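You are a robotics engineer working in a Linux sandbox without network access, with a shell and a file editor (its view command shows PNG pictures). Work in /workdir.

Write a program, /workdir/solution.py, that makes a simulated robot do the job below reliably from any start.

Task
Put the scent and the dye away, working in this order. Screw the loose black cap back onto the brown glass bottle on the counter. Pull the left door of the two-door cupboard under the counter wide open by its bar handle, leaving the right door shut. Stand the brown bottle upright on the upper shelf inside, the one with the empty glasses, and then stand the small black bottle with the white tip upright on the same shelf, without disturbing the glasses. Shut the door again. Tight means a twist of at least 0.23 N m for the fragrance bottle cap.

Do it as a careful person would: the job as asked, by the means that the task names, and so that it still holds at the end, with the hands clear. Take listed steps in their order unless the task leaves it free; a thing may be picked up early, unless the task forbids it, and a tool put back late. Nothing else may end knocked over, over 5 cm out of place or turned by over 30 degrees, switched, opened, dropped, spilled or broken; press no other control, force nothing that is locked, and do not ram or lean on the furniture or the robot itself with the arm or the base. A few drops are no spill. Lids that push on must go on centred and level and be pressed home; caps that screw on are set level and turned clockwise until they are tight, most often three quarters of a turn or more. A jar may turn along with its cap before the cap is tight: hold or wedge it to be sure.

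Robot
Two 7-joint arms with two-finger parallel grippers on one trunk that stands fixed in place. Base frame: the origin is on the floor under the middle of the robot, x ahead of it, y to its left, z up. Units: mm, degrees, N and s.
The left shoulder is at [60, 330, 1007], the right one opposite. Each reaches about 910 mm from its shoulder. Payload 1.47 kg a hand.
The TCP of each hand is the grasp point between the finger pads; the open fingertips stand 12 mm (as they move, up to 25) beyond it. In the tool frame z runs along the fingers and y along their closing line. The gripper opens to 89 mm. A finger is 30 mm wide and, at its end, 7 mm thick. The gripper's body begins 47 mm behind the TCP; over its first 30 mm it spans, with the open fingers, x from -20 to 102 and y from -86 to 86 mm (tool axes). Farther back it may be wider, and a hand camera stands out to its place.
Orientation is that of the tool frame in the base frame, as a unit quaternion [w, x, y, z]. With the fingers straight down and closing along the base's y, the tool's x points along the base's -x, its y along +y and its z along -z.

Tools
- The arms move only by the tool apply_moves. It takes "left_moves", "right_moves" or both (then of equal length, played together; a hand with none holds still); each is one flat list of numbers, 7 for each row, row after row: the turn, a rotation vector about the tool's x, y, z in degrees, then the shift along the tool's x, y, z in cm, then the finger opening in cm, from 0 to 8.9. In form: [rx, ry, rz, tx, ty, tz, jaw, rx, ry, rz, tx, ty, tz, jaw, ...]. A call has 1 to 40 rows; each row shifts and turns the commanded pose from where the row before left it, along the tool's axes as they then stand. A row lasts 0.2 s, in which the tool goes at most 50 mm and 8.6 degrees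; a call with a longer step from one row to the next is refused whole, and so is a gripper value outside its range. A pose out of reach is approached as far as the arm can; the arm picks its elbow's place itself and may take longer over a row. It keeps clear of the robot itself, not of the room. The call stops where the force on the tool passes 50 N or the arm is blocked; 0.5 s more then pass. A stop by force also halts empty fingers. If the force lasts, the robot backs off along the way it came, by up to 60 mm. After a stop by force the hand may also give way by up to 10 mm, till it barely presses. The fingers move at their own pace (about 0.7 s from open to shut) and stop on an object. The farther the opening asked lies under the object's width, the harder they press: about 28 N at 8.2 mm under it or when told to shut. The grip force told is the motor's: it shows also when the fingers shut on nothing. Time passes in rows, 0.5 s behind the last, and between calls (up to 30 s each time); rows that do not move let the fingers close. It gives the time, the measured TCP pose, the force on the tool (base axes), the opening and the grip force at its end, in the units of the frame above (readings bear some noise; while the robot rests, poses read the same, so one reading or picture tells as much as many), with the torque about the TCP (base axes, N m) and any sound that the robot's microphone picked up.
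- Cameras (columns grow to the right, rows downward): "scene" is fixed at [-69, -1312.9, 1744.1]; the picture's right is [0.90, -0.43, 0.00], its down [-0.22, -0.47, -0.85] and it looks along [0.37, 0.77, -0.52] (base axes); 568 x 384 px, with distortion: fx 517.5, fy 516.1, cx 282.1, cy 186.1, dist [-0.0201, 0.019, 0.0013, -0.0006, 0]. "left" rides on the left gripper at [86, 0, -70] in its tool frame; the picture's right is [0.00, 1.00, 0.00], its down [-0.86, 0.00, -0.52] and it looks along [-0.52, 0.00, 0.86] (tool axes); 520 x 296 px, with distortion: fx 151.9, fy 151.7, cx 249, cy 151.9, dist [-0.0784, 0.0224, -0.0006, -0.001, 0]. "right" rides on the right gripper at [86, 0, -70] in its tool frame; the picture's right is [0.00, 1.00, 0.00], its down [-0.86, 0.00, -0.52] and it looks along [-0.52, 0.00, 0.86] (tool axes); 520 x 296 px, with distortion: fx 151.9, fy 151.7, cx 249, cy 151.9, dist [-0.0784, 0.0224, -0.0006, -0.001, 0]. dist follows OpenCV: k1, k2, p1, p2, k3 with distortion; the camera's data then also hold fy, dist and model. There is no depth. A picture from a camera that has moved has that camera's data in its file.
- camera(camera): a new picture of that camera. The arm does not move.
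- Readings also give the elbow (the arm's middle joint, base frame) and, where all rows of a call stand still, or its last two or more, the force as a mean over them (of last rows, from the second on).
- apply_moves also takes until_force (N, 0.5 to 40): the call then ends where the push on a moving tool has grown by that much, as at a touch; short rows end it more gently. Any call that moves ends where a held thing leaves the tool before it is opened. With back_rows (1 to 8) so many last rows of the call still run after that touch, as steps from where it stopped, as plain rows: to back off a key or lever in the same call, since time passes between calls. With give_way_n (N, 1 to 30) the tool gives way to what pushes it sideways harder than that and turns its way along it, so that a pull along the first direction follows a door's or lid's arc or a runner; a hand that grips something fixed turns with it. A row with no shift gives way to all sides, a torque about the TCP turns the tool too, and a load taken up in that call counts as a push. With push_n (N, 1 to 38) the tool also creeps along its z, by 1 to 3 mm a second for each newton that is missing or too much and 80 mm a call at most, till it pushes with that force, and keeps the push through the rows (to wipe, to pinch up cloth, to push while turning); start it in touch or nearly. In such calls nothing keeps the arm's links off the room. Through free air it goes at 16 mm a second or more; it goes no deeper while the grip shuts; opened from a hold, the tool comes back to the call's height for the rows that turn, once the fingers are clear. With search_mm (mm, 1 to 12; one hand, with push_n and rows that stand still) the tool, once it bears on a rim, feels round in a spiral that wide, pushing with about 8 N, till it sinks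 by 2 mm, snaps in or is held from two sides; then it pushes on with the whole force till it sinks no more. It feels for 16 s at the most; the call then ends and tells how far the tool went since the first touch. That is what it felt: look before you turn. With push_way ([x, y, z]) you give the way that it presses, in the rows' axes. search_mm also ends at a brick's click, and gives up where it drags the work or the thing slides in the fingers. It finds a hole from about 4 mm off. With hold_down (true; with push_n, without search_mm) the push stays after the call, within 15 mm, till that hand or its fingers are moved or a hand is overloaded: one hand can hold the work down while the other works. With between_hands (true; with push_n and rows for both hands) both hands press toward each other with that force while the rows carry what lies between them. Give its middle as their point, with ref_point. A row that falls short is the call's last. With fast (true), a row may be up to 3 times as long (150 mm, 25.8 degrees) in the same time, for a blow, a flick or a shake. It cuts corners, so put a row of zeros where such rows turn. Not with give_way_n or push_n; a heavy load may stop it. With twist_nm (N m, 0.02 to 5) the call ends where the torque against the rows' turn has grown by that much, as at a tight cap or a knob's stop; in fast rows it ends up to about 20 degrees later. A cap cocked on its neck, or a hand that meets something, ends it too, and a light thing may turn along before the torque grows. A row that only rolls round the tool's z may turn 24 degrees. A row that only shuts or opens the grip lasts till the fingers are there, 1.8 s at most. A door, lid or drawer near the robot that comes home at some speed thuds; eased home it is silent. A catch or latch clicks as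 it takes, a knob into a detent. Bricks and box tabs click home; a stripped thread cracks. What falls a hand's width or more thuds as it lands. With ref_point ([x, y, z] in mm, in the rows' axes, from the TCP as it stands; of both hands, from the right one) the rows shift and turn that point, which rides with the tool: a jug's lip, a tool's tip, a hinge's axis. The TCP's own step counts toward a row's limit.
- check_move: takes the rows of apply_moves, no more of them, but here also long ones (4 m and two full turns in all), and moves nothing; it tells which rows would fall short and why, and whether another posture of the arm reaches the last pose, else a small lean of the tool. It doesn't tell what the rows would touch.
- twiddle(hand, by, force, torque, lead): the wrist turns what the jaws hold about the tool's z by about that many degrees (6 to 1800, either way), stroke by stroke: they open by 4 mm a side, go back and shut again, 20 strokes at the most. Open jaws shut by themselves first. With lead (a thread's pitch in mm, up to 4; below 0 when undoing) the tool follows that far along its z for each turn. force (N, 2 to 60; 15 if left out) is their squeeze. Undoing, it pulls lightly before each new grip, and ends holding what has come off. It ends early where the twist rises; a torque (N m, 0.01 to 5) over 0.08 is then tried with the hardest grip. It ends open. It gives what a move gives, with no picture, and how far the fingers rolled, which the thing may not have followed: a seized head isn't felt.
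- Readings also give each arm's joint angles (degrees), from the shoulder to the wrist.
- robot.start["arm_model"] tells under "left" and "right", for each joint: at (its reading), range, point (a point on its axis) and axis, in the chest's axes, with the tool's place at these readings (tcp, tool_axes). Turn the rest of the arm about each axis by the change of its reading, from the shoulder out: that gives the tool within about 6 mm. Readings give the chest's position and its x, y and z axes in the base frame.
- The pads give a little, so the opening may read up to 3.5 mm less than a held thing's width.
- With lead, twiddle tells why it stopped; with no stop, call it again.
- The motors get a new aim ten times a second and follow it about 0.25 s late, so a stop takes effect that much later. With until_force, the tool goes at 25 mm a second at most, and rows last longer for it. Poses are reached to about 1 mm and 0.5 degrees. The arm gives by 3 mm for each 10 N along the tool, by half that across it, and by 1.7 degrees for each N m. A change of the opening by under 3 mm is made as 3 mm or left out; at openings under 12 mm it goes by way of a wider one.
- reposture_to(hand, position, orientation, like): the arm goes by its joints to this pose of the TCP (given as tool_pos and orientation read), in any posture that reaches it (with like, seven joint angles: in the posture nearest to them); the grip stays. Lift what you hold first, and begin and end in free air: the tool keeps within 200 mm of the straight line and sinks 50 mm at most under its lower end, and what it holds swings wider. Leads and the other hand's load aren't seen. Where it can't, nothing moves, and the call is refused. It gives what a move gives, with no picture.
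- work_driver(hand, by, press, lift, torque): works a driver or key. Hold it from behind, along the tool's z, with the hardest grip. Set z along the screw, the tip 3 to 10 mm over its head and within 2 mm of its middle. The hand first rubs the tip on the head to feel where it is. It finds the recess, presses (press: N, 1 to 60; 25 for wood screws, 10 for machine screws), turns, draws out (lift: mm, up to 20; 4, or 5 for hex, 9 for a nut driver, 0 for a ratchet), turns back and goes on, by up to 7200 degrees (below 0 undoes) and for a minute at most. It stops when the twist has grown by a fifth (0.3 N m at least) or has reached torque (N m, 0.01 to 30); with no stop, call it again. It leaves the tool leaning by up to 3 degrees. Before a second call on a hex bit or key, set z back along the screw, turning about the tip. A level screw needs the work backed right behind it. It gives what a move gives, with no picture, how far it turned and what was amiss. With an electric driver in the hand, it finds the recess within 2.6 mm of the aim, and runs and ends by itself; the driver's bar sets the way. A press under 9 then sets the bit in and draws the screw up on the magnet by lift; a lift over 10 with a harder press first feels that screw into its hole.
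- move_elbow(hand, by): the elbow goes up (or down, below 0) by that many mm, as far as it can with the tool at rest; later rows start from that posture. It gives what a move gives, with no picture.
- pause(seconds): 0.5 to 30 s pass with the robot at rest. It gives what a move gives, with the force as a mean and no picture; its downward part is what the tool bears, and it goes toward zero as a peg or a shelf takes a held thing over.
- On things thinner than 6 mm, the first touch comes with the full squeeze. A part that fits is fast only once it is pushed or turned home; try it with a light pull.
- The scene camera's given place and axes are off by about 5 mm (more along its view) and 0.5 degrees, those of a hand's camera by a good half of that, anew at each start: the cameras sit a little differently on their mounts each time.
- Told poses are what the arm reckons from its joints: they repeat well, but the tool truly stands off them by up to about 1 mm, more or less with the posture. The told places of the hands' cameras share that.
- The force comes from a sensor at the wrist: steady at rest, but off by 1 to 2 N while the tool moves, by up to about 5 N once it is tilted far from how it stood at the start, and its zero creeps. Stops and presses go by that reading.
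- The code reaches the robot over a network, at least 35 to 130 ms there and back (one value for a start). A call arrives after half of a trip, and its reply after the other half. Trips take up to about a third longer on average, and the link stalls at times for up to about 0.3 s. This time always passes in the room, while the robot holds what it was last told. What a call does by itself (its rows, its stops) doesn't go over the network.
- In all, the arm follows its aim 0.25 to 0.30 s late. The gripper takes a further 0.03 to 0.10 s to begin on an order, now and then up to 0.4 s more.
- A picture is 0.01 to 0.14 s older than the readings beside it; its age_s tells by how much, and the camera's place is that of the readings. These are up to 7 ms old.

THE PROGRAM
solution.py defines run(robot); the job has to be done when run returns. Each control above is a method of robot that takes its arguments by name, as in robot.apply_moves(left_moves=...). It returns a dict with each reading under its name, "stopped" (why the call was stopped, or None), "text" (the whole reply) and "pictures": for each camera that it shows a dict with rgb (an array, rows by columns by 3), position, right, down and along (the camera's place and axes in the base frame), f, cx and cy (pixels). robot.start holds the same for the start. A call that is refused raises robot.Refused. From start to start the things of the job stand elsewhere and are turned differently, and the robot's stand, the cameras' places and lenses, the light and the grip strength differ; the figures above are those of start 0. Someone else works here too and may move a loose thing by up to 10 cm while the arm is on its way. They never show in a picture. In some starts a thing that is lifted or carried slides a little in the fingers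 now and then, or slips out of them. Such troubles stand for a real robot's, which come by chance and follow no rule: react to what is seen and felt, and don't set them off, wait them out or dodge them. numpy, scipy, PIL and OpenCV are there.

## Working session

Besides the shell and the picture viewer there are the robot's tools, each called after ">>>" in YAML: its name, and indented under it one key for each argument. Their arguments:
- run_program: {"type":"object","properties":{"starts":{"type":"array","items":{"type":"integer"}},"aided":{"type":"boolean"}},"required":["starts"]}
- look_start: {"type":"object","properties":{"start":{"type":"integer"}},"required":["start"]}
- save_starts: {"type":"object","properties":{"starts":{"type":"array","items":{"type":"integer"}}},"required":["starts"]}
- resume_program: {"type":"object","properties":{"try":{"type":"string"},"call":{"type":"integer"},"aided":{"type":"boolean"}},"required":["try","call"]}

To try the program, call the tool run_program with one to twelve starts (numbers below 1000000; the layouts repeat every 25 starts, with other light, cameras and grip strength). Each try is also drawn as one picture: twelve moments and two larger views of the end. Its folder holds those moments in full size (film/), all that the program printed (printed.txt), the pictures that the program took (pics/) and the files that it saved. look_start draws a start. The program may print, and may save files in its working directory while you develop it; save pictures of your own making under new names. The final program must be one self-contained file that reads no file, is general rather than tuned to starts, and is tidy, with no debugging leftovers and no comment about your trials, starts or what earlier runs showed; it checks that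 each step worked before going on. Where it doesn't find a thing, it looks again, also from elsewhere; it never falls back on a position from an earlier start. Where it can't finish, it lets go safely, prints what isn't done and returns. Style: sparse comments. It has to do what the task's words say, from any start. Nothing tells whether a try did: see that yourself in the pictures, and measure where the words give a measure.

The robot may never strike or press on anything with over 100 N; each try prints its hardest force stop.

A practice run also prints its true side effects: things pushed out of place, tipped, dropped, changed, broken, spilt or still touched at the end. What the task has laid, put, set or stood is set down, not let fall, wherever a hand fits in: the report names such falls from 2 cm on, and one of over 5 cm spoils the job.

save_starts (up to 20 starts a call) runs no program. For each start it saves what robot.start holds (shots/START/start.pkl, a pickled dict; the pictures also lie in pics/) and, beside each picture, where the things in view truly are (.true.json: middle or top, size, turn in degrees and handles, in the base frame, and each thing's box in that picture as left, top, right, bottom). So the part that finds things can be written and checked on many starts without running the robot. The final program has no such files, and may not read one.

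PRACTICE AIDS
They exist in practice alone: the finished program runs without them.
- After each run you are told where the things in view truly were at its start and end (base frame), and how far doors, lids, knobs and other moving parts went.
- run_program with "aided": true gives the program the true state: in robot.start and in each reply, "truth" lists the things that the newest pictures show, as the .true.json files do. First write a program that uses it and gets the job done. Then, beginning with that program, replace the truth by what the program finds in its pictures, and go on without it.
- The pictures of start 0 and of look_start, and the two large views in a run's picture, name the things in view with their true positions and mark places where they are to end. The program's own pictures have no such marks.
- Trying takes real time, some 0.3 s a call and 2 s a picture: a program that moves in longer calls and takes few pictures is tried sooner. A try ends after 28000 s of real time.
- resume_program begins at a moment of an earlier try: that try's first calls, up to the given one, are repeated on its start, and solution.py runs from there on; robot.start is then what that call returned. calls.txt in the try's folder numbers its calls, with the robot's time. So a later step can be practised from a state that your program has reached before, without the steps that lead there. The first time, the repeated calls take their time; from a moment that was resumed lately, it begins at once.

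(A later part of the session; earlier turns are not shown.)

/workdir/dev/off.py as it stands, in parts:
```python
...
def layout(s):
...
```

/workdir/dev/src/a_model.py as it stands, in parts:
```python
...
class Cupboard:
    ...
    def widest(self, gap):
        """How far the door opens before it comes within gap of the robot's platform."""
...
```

```bash
cd /workdir; ls -la . dev dev/src runs; cat dev/src/a_model.py
```

```text
.:
total 36
drwxr-xr-x  7 agent agent 4096 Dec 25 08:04 .
drwxr-xr-x 22 root  root  4096 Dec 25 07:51 ..
drwxr-xr-x  3 agent agent 4096 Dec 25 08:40 dev
drwxr-xr-x  2 agent agent 4096 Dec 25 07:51 pics
drwxr-xr-x  9 agent agent 4096 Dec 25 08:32 runs
drwxr-xr-x 27 agent agent 4096 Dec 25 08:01 shots
-rw-r--r--  1 agent agent 5154 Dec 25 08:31 solution.py
drwxr-xr-x  3 agent agent 4096 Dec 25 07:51 start0

dev:
total 8936
drwxr-xr-x 3 agent agent    4096 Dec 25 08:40 .
drwxr-xr-x 7 agent agent    4096 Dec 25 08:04 ..
-rw-r--r-- 1 agent agent 1190492 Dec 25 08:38 a.png
-rw-r--r-- 1 agent agent  825351 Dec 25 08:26 b.png
-rw-r--r-- 1 agent agent    2531 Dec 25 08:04 base.py
-rw-r--r-- 1 agent agent    1750 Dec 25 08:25 cam.py
-rw-r--r-- 1 agent agent    1572 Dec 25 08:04 e1.py
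-rw-r--r-- 1 agent agent     750 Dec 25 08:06 e2.py
-rw-r--r-- 1 agent agent    1943 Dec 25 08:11 e3.py
-rw-r--r-- 1 agent agent    1793 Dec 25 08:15 e4.py
-rw-r--r-- 1 agent agent    1823 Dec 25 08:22 e5.py
-rw-r--r-- 1 agent agent     921 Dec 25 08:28 e6.py
-rw-r--r-- 1 agent agent     661 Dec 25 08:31 e7.py
-rw-r--r-- 1 agent agent    1962 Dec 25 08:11 kin.py
-rw-r--r-- 1 agent agent     673 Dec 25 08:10 kin0.py
-rw-r--r-- 1 agent agent     947 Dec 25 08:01 list.py
-rw-r--r-- 1 agent agent 2504261 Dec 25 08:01 m0.png
-rw-r--r-- 1 agent agent 2563466 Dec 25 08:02 m1.png
-rw-r--r-- 1 agent agent 1970383 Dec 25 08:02 m2.png
-rw-r--r-- 1 agent agent     473 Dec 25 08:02 mont.py
-rw-r--r-- 1 agent agent    1300 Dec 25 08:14 ns.py
-rw-r--r-- 1 agent agent     847 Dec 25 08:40 off.py
-rw-r--r-- 1 agent agent    1502 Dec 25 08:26 ov.py
-rw-r--r-- 1 agent agent     576 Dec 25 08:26 spheres.py
drwxr-xr-x 2 agent agent    4096 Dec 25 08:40 src
-rw-r--r-- 1 agent agent     670 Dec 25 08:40 t.py

dev/src:
total 32
drwxr-xr-x 2 agent agent  4096 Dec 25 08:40 .
drwxr-xr-x 3 agent agent  4096 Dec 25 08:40 ..
-rw-r--r-- 1 agent agent 13280 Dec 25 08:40 a_model.py
-rw-r--r-- 1 agent agent  5309 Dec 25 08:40 b_plan.py

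runs:
total 36
drwxr-xr-x 9 agent agent 4096 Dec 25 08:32 .
drwxr-xr-x 7 agent agent 4096 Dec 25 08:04 ..
drwxr-xr-x 4 agent agent 4096 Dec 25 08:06 003_start0
drwxr-xr-x 4 agent agent 4096 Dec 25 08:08 004_start0
drwxr-xr-x 4 agent agent 4096 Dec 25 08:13 005_start20
drwxr-xr-x 4 agent agent 4096 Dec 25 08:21 006_start20
drwxr-xr-x 4 agent agent 4096 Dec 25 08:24 007_start20
drwxr-xr-x 4 agent agent 4096 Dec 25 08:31 008_start4
drwxr-xr-x 4 agent agent 4096 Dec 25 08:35 009_start4
"""Cap the scent bottle, open the cupboard, shelve scent and dye, shut the door (mm, degrees, N)."""
import cv2
import numpy as np
from scipy import ndimage, optimize
from scipy.sparse.csgraph import dijkstra
from scipy.spatial.transform import Rotation

HANDS = ('left', 'right')
UP = np.array([0., 0., 1.])

# Furniture measures. Cupboard frame: origin under the left door's hinge, u inward, v to the left.
TOP, SHELF, DECK = 910., 520., 740.
TOP_U, TOP_V = (-43., 590.), (-785., 515.)
DOOR_WIDTH, DOOR_THICK = 385., 19.
BAR_U, BAR_V, RIGHT_BAR_V, BAR_Z = -38., -349., -422., (660., 832.)
DECK_X, DECK_Y = (-130., 161.), (-455., 455.)

# Radius and height of the things, and the balls (height, radius) that stand for them when held.
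SIZE = {'bottle': (23.5, 104.), 'dye': (14., 95.), 'cap': (14., 18.)}
BALLS = {'bottle': [(28, 25), (55, 25), (88, 17)], 'dye': [(18, 15), (40, 15), (62, 15), (84, 12)], 'cap': [(12, 9)]}

# Arm hull as capsules: link, both ends from the shoulder with all joints at zero, radius.
HULL = [(0, (0, 0, -240), (0, 0, 0), 52), (0, (0, 50, 0), (0, 50, 0), 52),
        (1, (0, 80, 0), (0, 80, 125), 50), (1, (0, 40, 125), (0, 0, 125), 52), (1, (0, 0, 165), (0, 0, 200), 50),
        (2, (25, 20, 245), (52, 28, 293), 50), (2, (52, -15, 293), (52, -15, 293), 48),
        (3, (52, -62, 293), (-25, -60, 395), 46), (3, (-25, 0, 380), (-25, 0, 480), 47),
        (4, (-25, 0, 520), (-25, -55, 600), 42), (4, (-25, -52, 635), (-25, -52, 635), 41),
        (5, (-25, 0, 635), (-25, 32, 635), 42), (5, (-63, 22, 637), (-101, 0, 635), 44),
        (5, (-101, 0, 668), (-101, 0, 700), 42), (6, (-101, 0, 735), (-101, 0, 735), 44)]
PALM = [(0, y, -118, 37) for y in (-20, 20)] + [(0, y, -88, 32) for y in (-24, 0, 24)] + \
       [(x, y, -59, 13) for x in (-10, 10) for y in (-36, -12, 12, 36)] + \
       [(-42, y, z, 16) for y in (-8, 8) for z in (-113, -90)] + [(92, 0, -78, 19), (68, 0, -98, 10), (50, 0, -111, 10)]
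ARM_MARGIN, PALM_MARGIN = 10., 3.


class Trouble(Exception):
    """A step did not work out."""


def rot_z(angle):
    a = np.radians(np.asarray(angle, float))
    c, s, o = np.cos(a), np.sin(a), np.zeros_like(a)
    return np.stack([c, -s, o, s, c, o, o, o, o + 1], -1).reshape(a.shape + (3, 3))


def aim(yaw, pitch, roll=0.):
    """Tool axes pointing along yaw, pitch below level; the camera is on top at roll 0."""
    c, s = np.cos(np.radians(pitch)), np.sin(np.radians(pitch))
    return rot_z(yaw) @ np.array([[s, 0, c], [0, -1, 0], [c, 0, -s]]) @ rot_z(roll)


def bearing(v):
    return np.degrees(np.arctan2(v[1], v[0]))


def turn_between(R0, R1):
    """Rotation vectors (base axes, radians) that take R0 to R1."""
    E = R1 @ np.swapaxes(R0, -1, -2)
    v = np.stack([E[..., 2, 1] - E[..., 1, 2], E[..., 0, 2] - E[..., 2, 0], E[..., 1, 0] - E[..., 0, 1]], -1) / 2
    s = np.linalg.norm(v, axis=-1, keepdims=True)
    return v * np.arctan2(s, (np.trace(E, axis1=-2, axis2=-1)[..., None] - 1) / 2) / np.maximum(s, 1e-12)


def between(a, b, n):
    """n poses from just after pose a up to pose b."""
    w = Rotation.from_matrix(b[1] @ a[1].T).as_rotvec()
    return [(a[0] + (b[0] - a[0]) * f, Rotation.from_rotvec(w * f).as_matrix() @ a[1]) for f in np.arange(1, n + 1) / n]


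def spaced(poses, step, turn):
    """The poses after the first, filled in so that no step is longer than given."""
    out = []
    for a, b in zip(poses, poses[1:]):
        angle = np.degrees(Rotation.from_matrix(b[1] @ a[1].T).magnitude())
        out += between(a, b, int(max(np.linalg.norm(b[0] - a[0]) / step, angle / turn)) + 1)
    return out


def tip_reach(jaw):
    """How far the fingertips stand beyond the TCP."""
    return np.sqrt(55. ** 2 - ((jaw - 18) / 2) ** 2) - 30


def finger_balls(jaw):
    tip, half = tip_reach(jaw), jaw / 2
    side = [(x, half + dy, tip - dz, 7) for x in (-8, 8) for dy, dz in ((3, 7), (4, 19), (6, 31))]
    side += [(0, half + 13, tip - 46, 13), (0, half + 28, tip - 62, 13), (0, half / 2 + 36, -74, 12)]
    return np.array(side + [(x, -y, z, r) for x, y, z, r in side])


def block(centre, yaw, half, z, radius=0., handle=False):
    """An upright box with rounded sides. The fingers may touch a handle."""
    return centre[0], centre[1], np.cos(np.radians(yaw)), np.sin(np.radians(yaw)), *half, *z, radius, handle


def post(foot, radius, height):
    return block(foot, 0, (0, 0), (foot[2], foot[2] + height), radius)


def distance_to(X, blocks):
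    x, y, z = np.ascontiguousarray(np.moveaxis(X, -1, 0), np.float32)
    best = np.full(x.shape, 1e8, np.float32)
    for cx, cy, c, s, hx, hy, z0, z1, radius, _ in np.array(blocks, np.float32):
        dx, dy = x - cx, y - cy
        a, b = np.maximum(np.abs(dx * c + dy * s) - hx, 0), np.maximum(np.abs(dy * c - dx * s) - hy, 0)
        flat = np.maximum(np.sqrt(a * a + b * b) - radius, 0)
        best = np.minimum(best, flat ** 2 + np.maximum(np.maximum(z0 - z, z - z1), 0) ** 2)
    return np.sqrt(best)


class Cupboard:
    """The counter with its cupboard, placed by the left door's hinge and its inward direction."""

    def __init__(self, x, y, yaw):
        self.hinge, self.yaw = np.array([x, y, 0.]), yaw

    def at(self, u, v, z, door=0.):
        return self.hinge + np.stack(np.broadcast_arrays(u, v, z), -1) @ rot_z(self.yaw - door).T

    def local(self, p):
        return (p - self.hinge) @ rot_z(self.yaw)

    def box(self, u, v, z, door=0., handle=False):
        return block(self.at(np.mean(u), np.mean(v), 0, door), self.yaw - door,
                     (np.ptp(u) / 2, np.ptp(v) / 2), z, 0., handle)

    def blocks(self, door):
        bar = (BAR_U - 6, 0)
        return [self.box(TOP_U, TOP_V, (868, TOP)),
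                self.box((DOOR_THICK, 590), (-20, 515), (0, 870)), self.box((-44, 20), (50, 515), (0, 830)),
                self.box((0, 590), (-785, -DOOR_WIDTH), (0, 870)),
                self.box(bar, (RIGHT_BAR_V - 6, RIGHT_BAR_V + 6), BAR_Z),
                self.box((30, 590), (-400, 0), (0, SHELF)), self.box((20, 590), (-400, 0), (848, 870)),
                self.box((215, 590), (-400, 0), (SHELF, SHELF + 100)),
                self.box((590, 900), (-2000, 900), (0, 2500)), self.box((-2000, 900), (515, 900), (0, 2500)),
                self.box((330, 590), TOP_V, (1230, 1650)), self.box((-2000, 900), (-2000, -1100), (0, 1050)),
                self.box((0, DOOR_THICK), (-DOOR_WIDTH, 0), (150, 868), door),
                self.box(bar, (BAR_V - 6, BAR_V + 6), BAR_Z, door, handle=True),
                block((np.mean(DECK_X), 0), 0, (np.ptp(DECK_X) / 2, DECK_Y[1]), (680, DECK)),
                post((0, 0, 0), 110, 700), post((-100, 0, DECK), 45, 1000)]

    def widest(self, gap):
        """How far the door opens before it comes within gap of the robot's platform."""
        for door in np.arange(0, 90.1, .25):
            edge = self.at(np.array([0, DOOR_THICK, BAR_U - 6]), np.array([-DOOR_WIDTH, -DOOR_WIDTH, BAR_V]), 0, door)
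            if ((edge[:, 0] < DECK_X[1] + gap) & (np.abs(edge[:, 1]) < DECK_Y[1] + gap)).any():
                break
        return door


class Arm:
    """Batch kinematics (joints in radians) and hull of one arm."""

    def __init__(self, model, chest):
        P, A = np.array(model['point'], float), np.array(model['axis'], float)
        A /= np.linalg.norm(A, axis=1)[:, None]
        tcp, T = np.array(model['tcp'], float), np.array(model['tool_axes'], float).T
        for i in range(7):
            R = Rotation.from_rotvec(-np.radians(model['at'][i]) * A[i]).as_matrix()
            P[i + 1:], A[i + 1:] = (P[i + 1:] - P[i]) @ R.T + P[i], A[i + 1:] @ R.T
            tcp, T = R @ (tcp - P[i]) + P[i], R @ T
        self.points, self.axes = np.vstack([P, tcp]) + chest, A
        self.tool = Rotation.from_matrix(T).as_matrix()
        self.skew = np.array([np.cross(np.eye(3), a) for a in A])
        self.low, self.high = np.radians(np.array(model['range']).T)
        self.shoulder = self.points[0]
        self.hull = [[] for _ in range(7)]
        for link, a, b, r in HULL:
            for x in np.linspace(a, b, int(np.ceil(np.linalg.norm(np.subtract(a, b)) / r)) + 1):
                self.hull[link].append([*(x + self.shoulder - self.points[link]), r + ARM_MARGIN])

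    def frames(self, q):
        q = np.atleast_2d(q)
        o, R = np.empty((len(q), 8, 3)), np.empty((len(q), 8, 3, 3))
        M, x = np.eye(3), self.shoulder
        for i, K in enumerate(self.skew):
            a = q[:, i, None, None]
            M = M @ (np.eye(3) + np.sin(a) * K + (1 - np.cos(a)) * (K @ K))
            o[:, i], R[:, i] = x, M
            x = x + M @ (self.points[i + 1] - self.points[i])
        o[:, 7], R[:, 7] = x, M @ self.tool
        return o, R

    def poses(self, q):
        o, R = self.frames(q)
        return o[:, 7], R[:, 7]

    def jacobian(self, q):
        o, R = self.frames(q)
        w = np.einsum('nijk,ik->nij', R[:, :7], self.axes)
        return o[:, 7], R[:, 7], np.concatenate([np.cross(w, o[:, 7:] - o[:, :7]) / 300, w], 2)

    def solve(self, q, p, R, rounds, damping=1e-4):
        """Least joint motion to the poses, as the arm itself moves; gives joints and the miss in mm."""
        q = np.atleast_2d(q)
        for i in range(rounds + 1):
            x, M, J = self.jacobian(q)
            miss = np.concatenate([(p - x) / 300, turn_between(M, R)], 1)
            if i == rounds or np.abs(miss).max() < 2e-4:
                return q, np.linalg.norm(miss, axis=1) * 300
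            d = (J @ np.linalg.solve(np.swapaxes(J, 1, 2) @ J + damping * np.eye(6), miss[..., None]))[..., 0]
            q = np.clip(q + d / np.maximum(1, np.abs(d).max(1, keepdims=True) / .6), self.low, self.high)

    def agility(self, q):
        J = self.jacobian(q)[2]
        return np.sqrt(np.abs(np.linalg.eigvalsh(np.swapaxes(J, 1, 2) @ J)[:, 0]))

    def slack(self, q):
        return np.degrees(np.minimum(q - self.low, self.high - q).min(-1))


class Space:
    """One arm with its jaw opening and load among blocks and the other arm's balls."""

    def __init__(self, arm, jaw, blocks, other=None, load=None):
        self.arm, self.other, self.load = arm, other, load
        self.fixed, self.handles = [b for b in blocks if not b[-1]], [b for b in blocks if b[-1]]
        fingers = finger_balls(jaw)
        self.hand = np.vstack([np.array(PALM) + (0, 0, 0, PALM_MARGIN), fingers] + ([load.balls()] if load else []))
        self.parts = [np.array(h) for h in arm.hull] + [self.hand]
        self.link = np.concatenate([[i] * len(part) for i, part in enumerate(self.parts)])
        self.radius = np.concatenate([part[:, 3] for part in self.parts])
        self.first_palm = len(self.link) - len(self.hand)
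        self.first_finger = self.first_palm + len(PALM)

    def centres(self, q):
        o, R = self.arm.frames(q)
        return np.concatenate([o[:, i, None] + part[:, :3] @ np.swapaxes(R[:, i], 1, 2)
                               for i, part in enumerate(self.parts)], 1)

    def balls(self, q):
        return np.c_[self.centres(q)[0], self.radius]

    def outer_gaps(self, X, first):
        """Gaps of the balls from number first on, with centres X, to all that is not this arm."""
        d = distance_to(X, self.fixed)
        if self.handles:
            n = self.first_finger - first
            d[:, :n] = np.minimum(d[:, :n], distance_to(X[:, :n], self.handles))
        if self.other is not None:
            B = self.other.astype(np.float32)
            flat = X.reshape(-1, 3).astype(np.float32)
            near = ((flat > (B[:, :3] - B[:, 3:]).min(0) - 130) & (flat < (B[:, :3] + B[:, 3:]).max(0) + 130)).all(1)
            x = flat[near]
            square = (x * x).sum(1)[:, None] - 2 * x @ B[:, :3].T + (B[:, :3] ** 2).sum(1)
            apart = np.full(len(flat), 1e3, np.float32)
            apart[near] = (np.sqrt(np.abs(square)) - B[:, 3]).min(1)
            d = np.minimum(d, apart.reshape(d.shape))
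        return d - self.radius[first:]

    def hand_gap(self, p, R):
        return self.outer_gaps(p[:, None] + self.hand[:, :3] @ np.swapaxes(R, 1, 2), self.first_palm).min(1)

    def gaps(self, q):
        """Smallest gap of links, palm and fingers with load, for each posture."""
        X = self.centres(q)
        first = np.argmax(self.link == 1)
        d = self.outer_gaps(X[:, first:], first)
        out = np.minimum.reduceat(d, [0, self.first_palm - first, self.first_finger - first], 1)
        X = X.astype(np.float32)
        for link, below in ((4, 1), (5, 2), (6, 3), (7, 4)):
            a, b = self.link == link, self.link <= below
            A, B = X[:, a], X[:, b]
            square = (A * A).sum(2)[:, :, None] - 2 * A @ np.swapaxes(B, 1, 2) + (B * B).sum(2)[:, None]
            own = (np.sqrt(np.abs(square)) - self.radius[a, None] - self.radius[b]).min((1, 2))
            out[:, 0] = np.minimum(out[:, 0], own + ARM_MARGIN)
        return out


class Load:
    """A held thing: its foot and its up direction in the tool's axes."""

    def __init__(self, name, foot, up):
        self.name, self.foot, self.up = name, foot, up

    def balls(self):
        return np.array([[*(self.foot + self.up * z), r] for z, r in BALLS[self.name]])

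    def lean(self, R):
        return np.degrees(np.arccos(np.clip((R @ self.up)[..., 2], -1, 1)))
```

```bash
cd /workdir; cat dev/src/b_plan.py; cat dev/off.py; cat dev/base.py; cat dev/cam.py
```

```text
RNG = np.random.default_rng(1)
SEED_RANGE = np.radians([[-110, -60, -110, 30, -170, -80, -160], [110, 90, 110, 160, 170, 140, 160]])
JOINT_WEIGHT = np.array([1.5, 1.5, 1.2, 1.2, .8, .8, .5])


def hardship(arm, q, gaps):
    """Penalty terms per posture for nearness to things, to joint limits and to singularities."""
    return np.c_[np.exp(-gaps / (25, 15, 12)) * (1.5, 1, 1), np.exp(-arm.slack(q) / 12), 2 * np.exp(-arm.agility(q) / .05)]


def drive(spaces, P, R, q, which):
    """Take postures q along the tool paths P[which], R[which]; keep those that stay clear."""
    arm = spaces[0].arm
    Q, worst = np.zeros((len(q), 0, 7)), np.zeros((len(q), 5))
    for t, space in enumerate(spaces):
        last = q
        q, miss = arm.solve(q, P[which, t], R[which, t], 5)
        ok = (miss < 1) & (arm.slack(q) > 3) & (np.abs(q - last).max(1) < .7)
        q, Q, worst, which = q[ok], Q[ok], worst[ok], which[ok]
        if not len(q):
            break
        gaps = space.gaps(q)
        ok = gaps.min(1) > 0
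        worst = np.maximum(worst, hardship(arm, q, gaps))
        Q = np.concatenate([Q, q[:, None]], 1)
        q, Q, worst, which = q[ok], Q[ok], worst[ok], which[ok]
        if not len(q):
            break
    return which, Q, worst.sum(1)


def options(spaces, paths, extra, near, tries=2400, keep=350):
    """Rank ways to run one of the tool paths (lists of poses, one space for each pose).

    Gives (cost, path number, joints along it), cheapest first."""
    arm = spaces[0].arm
    P, R = np.array([[p for p, _ in path] for path in paths]), np.array([[r for _, r in path] for path in paths])
    alive = np.flatnonzero(np.linalg.norm(P - 247 * R[..., 2] - arm.shoulder, axis=2).max(1) < 725)
    for t, space in enumerate(spaces):
        if len(alive):
            alive = alive[space.hand_gap(P[alive, t], R[alive, t]) > 0]
    if not len(alive):
        return []
    which = np.resize(RNG.permutation(alive), min(tries, 60 * len(alive)))
    q = RNG.uniform(*SEED_RANGE, (len(which), 7))
    q[:min(len(alive), len(q) // 3)] = near
    q, miss = arm.solve(q, P[which, 0], R[which, 0], 18, 1e-3)
    ok = (miss < 3) & (arm.slack(q) > 3)
    q, which = q[ok], which[ok]
    if not len(q):
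        return []
    extra = np.broadcast_to(extra, len(paths))

    def effort(joints):
        return .1 * np.linalg.norm((joints - near) * JOINT_WEIGHT, axis=-1)

    gaps = spaces[0].gaps(q)
    guess = hardship(arm, q, gaps).sum(1) + effort(q) + extra[which] + RNG.uniform(0, 1, len(q))
    order = [i for i in np.argsort(guess) if gaps[i].min() > 0]
    found = []
    for batch in range(0, len(order), keep):
        part = order[batch:batch + keep]
        done, Q, cost = drive(spaces, P, R, q[part], which[part])
        found += [(c + effort(way[0]) + extra[i], i, way) for c, i, way in zip(cost, done, Q)]
        if len(found) > keep // 3:
            break
    return sorted(found, key=lambda f: f[0])


def line(q0, q1, step=.05):
    return np.linspace(q0, q1, int(np.linalg.norm((q1 - q0) * JOINT_WEIGHT) / step) + 2)


def route(space, q0, q1, lean=25.):
    """A clear joint path from q0 to q1 that keeps a load upright, or None (a lazy roadmap)."""
    arm, load = space.arm, space.load
    ends = np.array([q0, q1])
    end_gaps = space.gaps(ends)
    if load:
        lean = max(lean, load.lean(arm.poses(ends)[1]).max() + 3)

    def clear(q, wanted):
        away = np.linalg.norm((q[:, None] - ends) * JOINT_WEIGHT, axis=2)
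        need = np.minimum(wanted, (np.minimum(end_gaps, wanted) - 2 + 45 * away[..., None]).min(1))
        ok = (space.gaps(q) > need).all(1) & (arm.slack(q) > min(2, arm.slack(ends).min() - .5))
        return ok & (load.lean(arm.poses(q)[1]) < lean) if load else ok

    if clear(line(q0, q1), 22).all():
        return line(q0, q1)
    for count, spread, wanted in ((300, .35, 22), (600, .6, 15), (1200, .9, 8)):
        q = q0 + (q1 - q0) * RNG.uniform(-.1, 1.1, (count, 1))
        q = np.clip(q + RNG.normal(0, spread, q.shape) * RNG.uniform(.2, 1, (count, 1)), arm.low, arm.high)
        if load:
            p, R = arm.poses(q)
            up = R @ load.up
            axis = np.cross(up, UP)
            axis *= (np.radians(load.lean(R)) / np.maximum(np.linalg.norm(axis, axis=1), 1e-9))[:, None]
            q = arm.solve(q, p, Rotation.from_rotvec(axis).as_matrix() @ R, 8, 1e-2)[0]
        nodes = np.vstack([ends, q[clear(q, wanted) & (arm.agility(q) > .04)][:300]])
        cost = np.linalg.norm((nodes[:, None] - nodes) * JOINT_WEIGHT, axis=2) ** 1.25 + .15
        good = np.zeros(cost.shape, bool)
        for _ in range(250):
            total, before = dijkstra(cost, indices=0, return_predecessors=True)
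            if total[1] > 1e5:
                break
            stops = [1]
            while stops[0]:
                stops.insert(0, before[stops[0]])
            for a, b in zip(stops, stops[1:]):
                if not good[a, b]:
                    good[a, b] = good[b, a] = clear(line(nodes[a], nodes[b]), wanted).all()
                    if not good[a, b]:
                        cost[a, b] = cost[b, a] = 1e6
            if all(good[a, b] for a, b in zip(stops, stops[1:])):
                return np.vstack([q0] + [line(nodes[a], nodes[b])[1:] for a, b in zip(stops, stops[1:])])
    return None
import pickle, json, time, sys, glob
for f in sorted(glob.glob('dev/src/[ab]_*.py')): exec(open(f).read())
np.set_printoptions(precision=1,suppress=True,linewidth=200)
def layout(s):
    d=pickle.load(open(f'shots/{s}/start.pkl','rb')); T={}
    for c in ['scene','right','left']:
        for t in json.load(open(f'shots/{s}/pics/000_{c}.true.json'))['things']: T.setdefault(t['name'],t)
    door=T['left wax counter cupboard door']; piv=np.array(door['pivot']); h=np.array(door['handles'][0])
    yaw=round((bearing(h-piv)-bearing([BAR_U,BAR_V])+180)%360-180)
    cup=Cupboard(piv[0],piv[1],yaw)
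    th={'bottle':np.r_[T['lemon fragrance bottle']['centre'][:2],TOP],'dye':np.r_[T['dye bottle']['centre'][:2],TOP],'cap':cup.at(87,-399,TOP)}
    arms={h:Arm(d['arm_model'][h],np.array(d['chest position'])) for h in HANDS}
    return d,cup,th,arms
import numpy as np, time, pickle, json
from scipy.spatial.transform import Rotation as Rot
def quat2R(q): return Rot.from_quat([q[1],q[2],q[3],q[0]]).as_matrix()
def R2quat(R):
    q=Rot.from_matrix(R).as_quat(); return [float(q[3]),float(q[0]),float(q[1]),float(q[2])]
def Rz(a): return Rot.from_euler('z',a,degrees=True).as_matrix()
def aim(yaw,pitch,roll=0):
    # pitch: degrees below horizontal; roll 0: camera below/behind, 180: camera on top
    y,p=np.radians(yaw),np.radians(pitch)
    z=np.array([np.cos(y)*np.cos(p),np.sin(y)*np.cos(p),-np.sin(p)])
    yy=np.array([-np.sin(y),np.cos(y),0.])
    return np.column_stack([np.cross(yy,z),yy,z])@Rz(roll)
class B:
    def __init__(s,robot):
        s.r=robot; s.last=robot.start; s.jaw={h:min(89,robot.start[h+'_gripper_width']) for h in('left','right')}; s.log=[]
    def pose(s,h): return np.array(s.last[h+'_tool_pos']),quat2R(s.last[h+'_orientation'])
    def call(s,name,**k):
        t=time.time()
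        r=getattr(s.r,name)(**k)
        if 'left_tool_pos' in r: s.last=r
        s.log.append((name,k,{a:b for a,b in r.items() if a!='pictures'}))
        return r
    def show(s,h,tag=''):
        r=s.last
        print(tag,'t',r['time_s'],h,r[h+'_tool_pos'],r[h+'_orientation'],'F',r[h+'_force'],'T',r[h+'_wrist_torque'],'w',r[h+'_gripper_width'],r[h+'_grip_force'],'q',r[h+'_joint angles'],'stop',r['stopped'])
    def rows(s,h,way,jaw=None,step=40,turn=7):
        p,R=s.pose(h); out=[]
        if jaw is not None: s.jaw[h]=jaw
        for p1,R1 in way:
            p1=np.array(p1,float); rv=Rot.from_matrix(R.T@R1).as_rotvec()
            n=max(1,int(np.ceil(max(np.linalg.norm(p1-p)/step,np.degrees(np.linalg.norm(rv))/turn))))
            d=(p1-p)/n; dR=Rot.from_rotvec(rv/n).as_matrix()
            for i in range(n):
                out.append(list(np.degrees(rv/n))+list(R.T@d/10)+[s.jaw[h]/10]); R=R@dR
            p=p1
        return out
    def go(s,h,way,jaw=None,step=40,turn=7,**k):
        rows=s.rows(h,way,jaw,step,turn)
        for i in range(0,len(rows),40):
            r=s.call('apply_moves',**{h+'_moves':[float(x) for row in rows[i:i+40] for x in row]},**k)
            if r['stopped']: break
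        s.show(h,'go')
        return r
    def grip(s,h,w):
        s.jaw[h]=w
        r=s.call('apply_moves',**{h+'_moves':[0,0,0,0,0,0,w/10]}); s.show(h,'grip'); return r
    def pic(s,c): return s.call('camera',camera=c)
    def truth(s,r=None):
        return (r or s.last).get('truth')
    def dump(s): pickle.dump(s.log,open('log.pkl','wb'))
import cv2, json, numpy as np
from PIL import Image
def load(path):
    c=json.load(open(path.replace('.png','.json')))
    c={k:(np.array(v,float) if isinstance(v,list) else v) for k,v in c.items()}
    c['rgb']=np.array(Image.open(path).convert('RGB')); return c
def axes(c): return np.array([c['right'],c['down'],c['along']])
def project(c,X):
    v=(np.asarray(X,float)-c['position'])@axes(c).T
    x,y=v[...,0]/v[...,2],v[...,1]/v[...,2]; k1,k2,p1,p2,k3=c['dist']; r=x*x+y*y
    g=1+r*(k1+r*(k2+r*k3))
    return np.stack([c['cx']+c['f']*(x*g+2*p1*x*y+p2*(r+2*x*x)),c['cy']+c['fy']*(y*g+p1*(r+2*y*y)+2*p2*x*y)],-1),v[...,2]
def ray(c,uv):
    K=np.array([[c['f'],0,c['cx']],[0,c['fy'],c['cy']],[0,0,1]])
    n=cv2.undistortPointsIter(np.array(uv,float).reshape(-1,1,2),K,c['dist'],None,None,(3,50,1e-9)).reshape(-1,2)
    return np.c_[n,np.ones(len(n))]@axes(c)
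def hit(c,uv,ax,val):
    d=ray(c,uv); return c['position']+d*((val-c['position'][ax])/d[:,ax])[:,None]
def rectify(c,o,u,v,nu,nv):
    U,V=np.meshgrid(np.arange(nu),np.arange(nv))
    X=np.array(o,float)+U[...,None]*np.array(u,float)+V[...,None]*np.array(v,float)
    p,z=project(c,X); p[z<=0]=-99
    return cv2.remap(c['rgb'],p[...,0].astype('f'),p[...,1].astype('f'),cv2.INTER_CUBIC)
def grid(im,x0,dx,y0,dy,step=100):
    im=im.copy()
    for i in range(im.shape[1]):
        x=x0+i*dx
        if abs(x/step-round(x/step))<abs(dx)/2/step:
            im[:,i]=im[:,i]*0.7+np.array([0,0,76]); cv2.putText(im,str(int(round(x))),(i+2,12),0,.4,(255,0,0),1)
    for j in range(im.shape[0]):
        y=y0+j*dy
        if abs(y/step-round(y/step))<abs(dy)/2/step:
            im[j]=im[j]*0.7+np.array([0,0,76]); cv2.putText(im,str(int(round(y))),(2,j-2),0,.4,(255,0,0),1)
    return im
```

```bash
cd /workdir; cat dev/e5.py; echo ------; cat dev/e6.py; echo -----; cat dev/e7.py; echo ----; cat runs/008_start4/calls.txt | cut -c1-200; cat dev/list.py; cat dev/t.py
```

```text
def run(robot):
    b=B(robot)
    arms={h:Arm(robot.start['arm_model'][h],np.array(robot.start['chest position'])) for h in('left','right')}
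    def joints(h,qd,tag=''):
        o,R=arms[h].frames(np.radians(qd))
        t0=b.last['time_s']; q0=np.array(b.last[h+'_joint angles'])
        try:
            r=b.call('reposture_to',hand=h,position=[float(x) for x in o[0,7]],orientation=R2quat(R[0,7]),like=[float(x) for x in qd])
        except robot.Refused as e:
            print(tag,'REFUSED',np.round(qd),e); return None
        dev=np.abs(np.array(r[h+'_joint angles'])-qd).max()
        print(tag,'want',np.round(qd),np.round(o[0,7]),'step %.0f dt %.1f dev %.1f'%(np.abs(q0-qd).max(),r['time_s']-t0,dev),r['stopped'] or '', r[h+'_joint angles'] if dev>4 else '')
        return dev
    joints('left',[20,-30,0,80,0,110,-100])
    for a,c in (([20,-20,0,90,0,60,-60],[20,-20,0,110,0,20,0]),([-8.7, -11.5, -9.8, 89.2, 53.4, -34.7, 80.0],[-34.5,9,-14.7,82.7,31.5,-57.9,81.3]),([84.2, -37.9, -86.2, 120.0, 2.4, -55.5, 5.4],[110.7,-61.2,-70,91.2,-13.4,-33.3,-3.6])):
        a,c=np.array(a,float),np.array(c,float)
        joints('right',a,'A'); joints('right',c,' C')
        joints('right',a,'A')
        for f in (.25,.5,.75,1): joints('right',a+(c-a)*f,'  f')
    joints('right',[20,-20,0,90,0,60,-60])
    joints('right',[20,-20,0,110,0,50,0])
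    for by in (-20,-40,30,100,-30,-30):
        r=b.call('move_elbow',hand='right',by=by); print(by,r['time_s'],r['right_elbow'],r['right_joint angles'],r['right_tool_pos'],[l for l in r['text'].split('\n') if not l.startswith(('left_','right_','chest','time_s'))])
    for z in (1000,950,930,915,900):
        q,e=arms['right'].solve(np.radians(b.last['right_joint angles']),np.array([680,-420,z]),aim(0,80,180))
        joints('right',np.degrees(q[0]),'z')
    b.dump()
------
def extra(r): return [l for l in r['text'].split('\n') if not l.startswith(('left_','right_','chest','time_s'))]
def tr(r): return [(t['name'][:5]+t['name'][-3:],t['centre'],t['yaw'],t['tilt']) for t in r.get('truth',[]) if 'fragr' in t['name']]
def run(robot):
    b=B(robot); h='right'
    D=aim(0,90)
    b.go(h,[((660,-170,1060),D)],jaw=50)
    b.pic('right')
    b.go(h,[((660,-170,938),D)],step=20)
    b.pic('right')
    b.grip(h,0)
    b.go(h,[((660,-170,1060),D)],step=20)
    b.pic('right')
    b.go(h,[((621,-80,1060),D)],step=20)
    b.go(h,[((621,-80,1045),D)],step=20)
    r=b.pic('right'); print(tr(r))
    r=b.go(h,[((621,-80,1010),D)],step=2,until_force=4); print(extra(r))
    r=b.pic('right'); print(tr(r))
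    for i in range(7):
        r=b.call('apply_moves',right_moves=[0,0,10,0,0,0,0]*4,push_n=8,twist_nm=0.3); b.show(h,'turn'); print(extra(r))
        r=b.pic('scene'); print(tr(r))
    b.dump()
-----
def extra(r): return [l for l in r['text'].split('\n') if not l.startswith(('left_','right_','chest','time_s','right joints'))]
def tr(r): return [(t['name'][:5]+t['name'][-3:],t['centre'],t['yaw'],t['tilt']) for t in r.get('truth',[]) if 'fragr' in t['name']]
def run(robot):
    b=B(robot); h='right'; b.jaw[h]=0
    r=b.call('apply_moves',right_moves=[0,0,0,0,0,0,0]*5,push_n=8,search_mm=4); b.show(h,'search'); print(extra(r))
    r=b.pic('right'); print(tr(r))
    for i in range(7):
        r=b.call('apply_moves',right_moves=[0,0,10,0,0,0,0]*4,push_n=8,twist_nm=0.3); b.show(h,'turn'); print(extra(r))
        r=b.pic('scene'); print(tr(r))
    b.dump()
----
1 2.5 s apply_moves
2 2.5 s camera
3 4.5 s apply_moves
4 4.6 s camera
5 5.6 s apply_moves
6 7.7 s apply_moves
7 7.7 s camera
8 9.4 s apply_moves
9 10.2 s apply_moves
10 10.2 s camera
11 12.3 s apply_moves
12 12.4 s camera
13 13.8 s apply_moves
14 13.9 s camera
15 15.3 s apply_moves
16 15.5 s camera
17 17.0 s apply_moves
18 17.0 s camera
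19 18.5 s apply_moves
20 18.5 s camera
21 20.0 s apply_moves
22 20.0 s camera
23 21.5 s apply_moves
24 21.5 s camera
25 23.0 s apply_moves
26 23.3 s camera
import pickle, json, numpy as np
from PIL import Image
for s in range(25):
    d=pickle.load(open(f'shots/{s}/start.pkl','rb'))
    T={}
    for c in ['scene','right','left']:
        for t in json.load(open(f'shots/{s}/pics/000_{c}.true.json'))['things']:
            T.setdefault(t['name'],t)
    print(s,'L',d['left_tool_pos'],'R',d['right_tool_pos'],'chest',d['chest position'], 'scene',d['pictures']['scene']['position'], d['pictures']['scene']['rgb'].shape, d['pictures']['left']['rgb'].shape,d['pictures']['left']['f'])
    for n,t in T.items():
        print('    ',n,t['centre'],t.get('size'),t.get('foot_top_z'),t.get('handles',''),t.get('pivot',''),t.get('shut_open',''))
ims=[Image.open(f'shots/{s}/pics/000_scene.png').convert('RGB').resize((568,384)) for s in range(25)]
for k in range(3):
    M=Image.new('RGB',(568*3,384*3))
    for i,im in enumerate(ims[k*9:k*9+9]): M.paste(im,((i%3)*568,(i//3)*384))
    M.save(f'dev/m{k}.png')
exec(open('dev/off.py').read())
for s in range(25):
    d,cup,th,arms=layout(s)
    sp=Space(arms['right'],89,cup.blocks(0)); sl=Space(arms['left'],89,cup.blocks(0),sp.balls(np.radians(d['right_joint angles'])))
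    print(s,cup.hinge[:2],cup.yaw,cup.widest(3),cup.local(th['bottle'])[:2],cup.local(th['dye'])[:2],sp.gaps(np.radians(d['right_joint angles'])),sl.gaps(np.radians(d['left_joint angles'])))
q=RNG.uniform(*SEED_RANGE,(1000,7))
t=time.time(); g=sl.gaps(q); print(time.time()-t,len(sl.link),(g.min(1)>0).mean())
t=time.time(); arms['left'].solve(q,np.array([600,0,1000]),aim(0,30),18); print(time.time()-t)
t=time.time(); sl.gaps(q[:30]); print(time.time()-t)
```

```bash
cd /workdir; cat > dev/t.py <<'E'
exec(open('dev/off.py').read())
for s in range(25):
    d,cup,th,arms=layout(s)
    print(s,'hinge',cup.hinge[:2],cup.yaw,' '.join(f"{k}:{v[:2].round()} L{np.linalg.norm(v[:2]-arms['left'].shoulder[:2]):.0f} R{np.linalg.norm(v[:2]-arms['right'].shoulder[:2]):.0f}" for k,v in th.items()), 'widest',cup.widest(10))
E
python3 dev/t.py
```

```text
0 hinge [573. 129.] 0 bottle:[ 742. -156.] L838 R704 dye:[605. -20.] L648 R627 cap:[ 660. -270.] L849 R603 widest 90.0
1 hinge [623. 179.] 0 bottle:[783. -77.] L830 R766 dye:[710.  63.] L703 R760 cap:[ 710. -220.] L852 R659 widest 90.0
2 hinge [573. 229.] 0 bottle:[565.  49.] L578 R631 dye:[717.  80.] L703 R775 cap:[ 660. -170.] L781 R621 widest 90.0
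3 hinge [623. 279.] 0 bottle:[ 799. -125.] L868 R767 dye:[758. 130.] L726 R836 cap:[ 710. -120.] L791 R683 widest 90.0
4 hinge [573. 229.] 0 bottle:[621. -80.] L695 R614 dye:[716.  80.] L702 R774 cap:[ 660. -170.] L781 R621 widest 90.0
5 hinge [455. 568.] 45 bottle:[794. 555.] L768 R1150 dye:[710. 611.] L708 R1144 cap:[799. 347.] L739 R1002 widest 90.0
6 hinge [623. 179.] 0 bottle:[ 645. -240.] L817 R592 dye:[ 710. -163.] L816 R671 cap:[ 710. -220.] L851 R659 widest 90.0
7 hinge [523. 179.] 0 bottle:[801.  54.] L791 R834 dye:[610. 131.] L585 R718 cap:[ 610. -220.] L778 R561 widest 66.25
8 hinge [623. 129.] 0 bottle:[835.  66.] L819 R870 dye:[747. -20.] L771 R754 cap:[ 710. -270.] L885 R653 widest 90.0
9 hinge [573. 229.] 0 bottle:[ 722. -126.] L804 R693 dye:[611.  80.] L605 R687 cap:[ 660. -170.] L781 R621 widest 90.0
10 hinge [523. 279.] 0 bottle:[868. -14.] L878 R868 dye:[610.  83.] L603 R688 cap:[ 610. -120.] L710 R589 widest 66.25
11 hinge [573. 129.] 0 bottle:[ 791. -137.] L867 R756 dye:[660. 166.] L622 R779 cap:[ 660. -270.] L848 R603 widest 90.0
12 hinge [623. 179.] 0 bottle:[ 651. -342.] L895 R591 dye:[710. -32.] L744 R715 cap:[ 710. -220.] L852 R659 widest 90.0
13 hinge [523. 179.] 0 bottle:[662. -41.] L707 R668 dye:[679.  30.] L688 R716 cap:[ 610. -220.] L778 R561 widest 66.25
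14 hinge [623. 179.] 0 bottle:[909. 134.] L871 R968 dye:[710. 130.] L680 R796 cap:[ 710. -220.] L851 R659 widest 90.0
15 hinge [623. 179.] 0 bottle:[ 676. -356.] L922 R616 dye:[710. -24.] L740 R718 cap:[ 710. -220.] L851 R659 widest 90.0
16 hinge [623. 229.] 0 bottle:[881. -25.] L894 R876 dye:[679.  80.] L667 R742 cap:[ 710. -170.] L820 R669 widest 90.0
17 hinge [ 638. -384.] -45 bottle:[ 468. -823.] L1223 R640 dye:[ 678. -636.] L1147 R690 cap:[ 417. -728.] L1116 R535 widest 90.0
18 hinge [623. 229.] 0 bottle:[ 736. -106.] L805 R712 dye:[759.  80.] L742 R810 cap:[ 710. -170.] L820 R669 widest 90.0
19 hinge [673. 229.] 0 bottle:[ 718. -239.] L870 R664 dye:[760.  39.] L758 R791 cap:[ 760. -170.] L860 R718 widest 90.0
20 hinge [623. 179.] 0 bottle:[646. -44.] L695 R652 dye:[623.  30.] L638 R668 cap:[ 710. -220.] L851 R659 widest 90.0
21 hinge [573. 329.] 0 bottle:[647. 126.] L621 R743 dye:[709. 180.] L666 R825 cap:[660. -70.] L721 R654 widest 90.0
22 hinge [573. 129.] 0 bottle:[656. -84.] L726 R645 dye:[553. -20.] L604 R582 cap:[ 660. -270.] L848 R603 widest 90.0
23 hinge [523. 279.] 0 bottle:[855. -69.] L889 R837 dye:[610.  86.] L602 R690 cap:[ 610. -120.] L710 R589 widest 66.25
24 hinge [623. 179.] 0 bottle:[701. -83.] L763 R687 dye:[649.  30.] L661 R690 cap:[ 710. -220.] L852 R659 widest 90.0
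```

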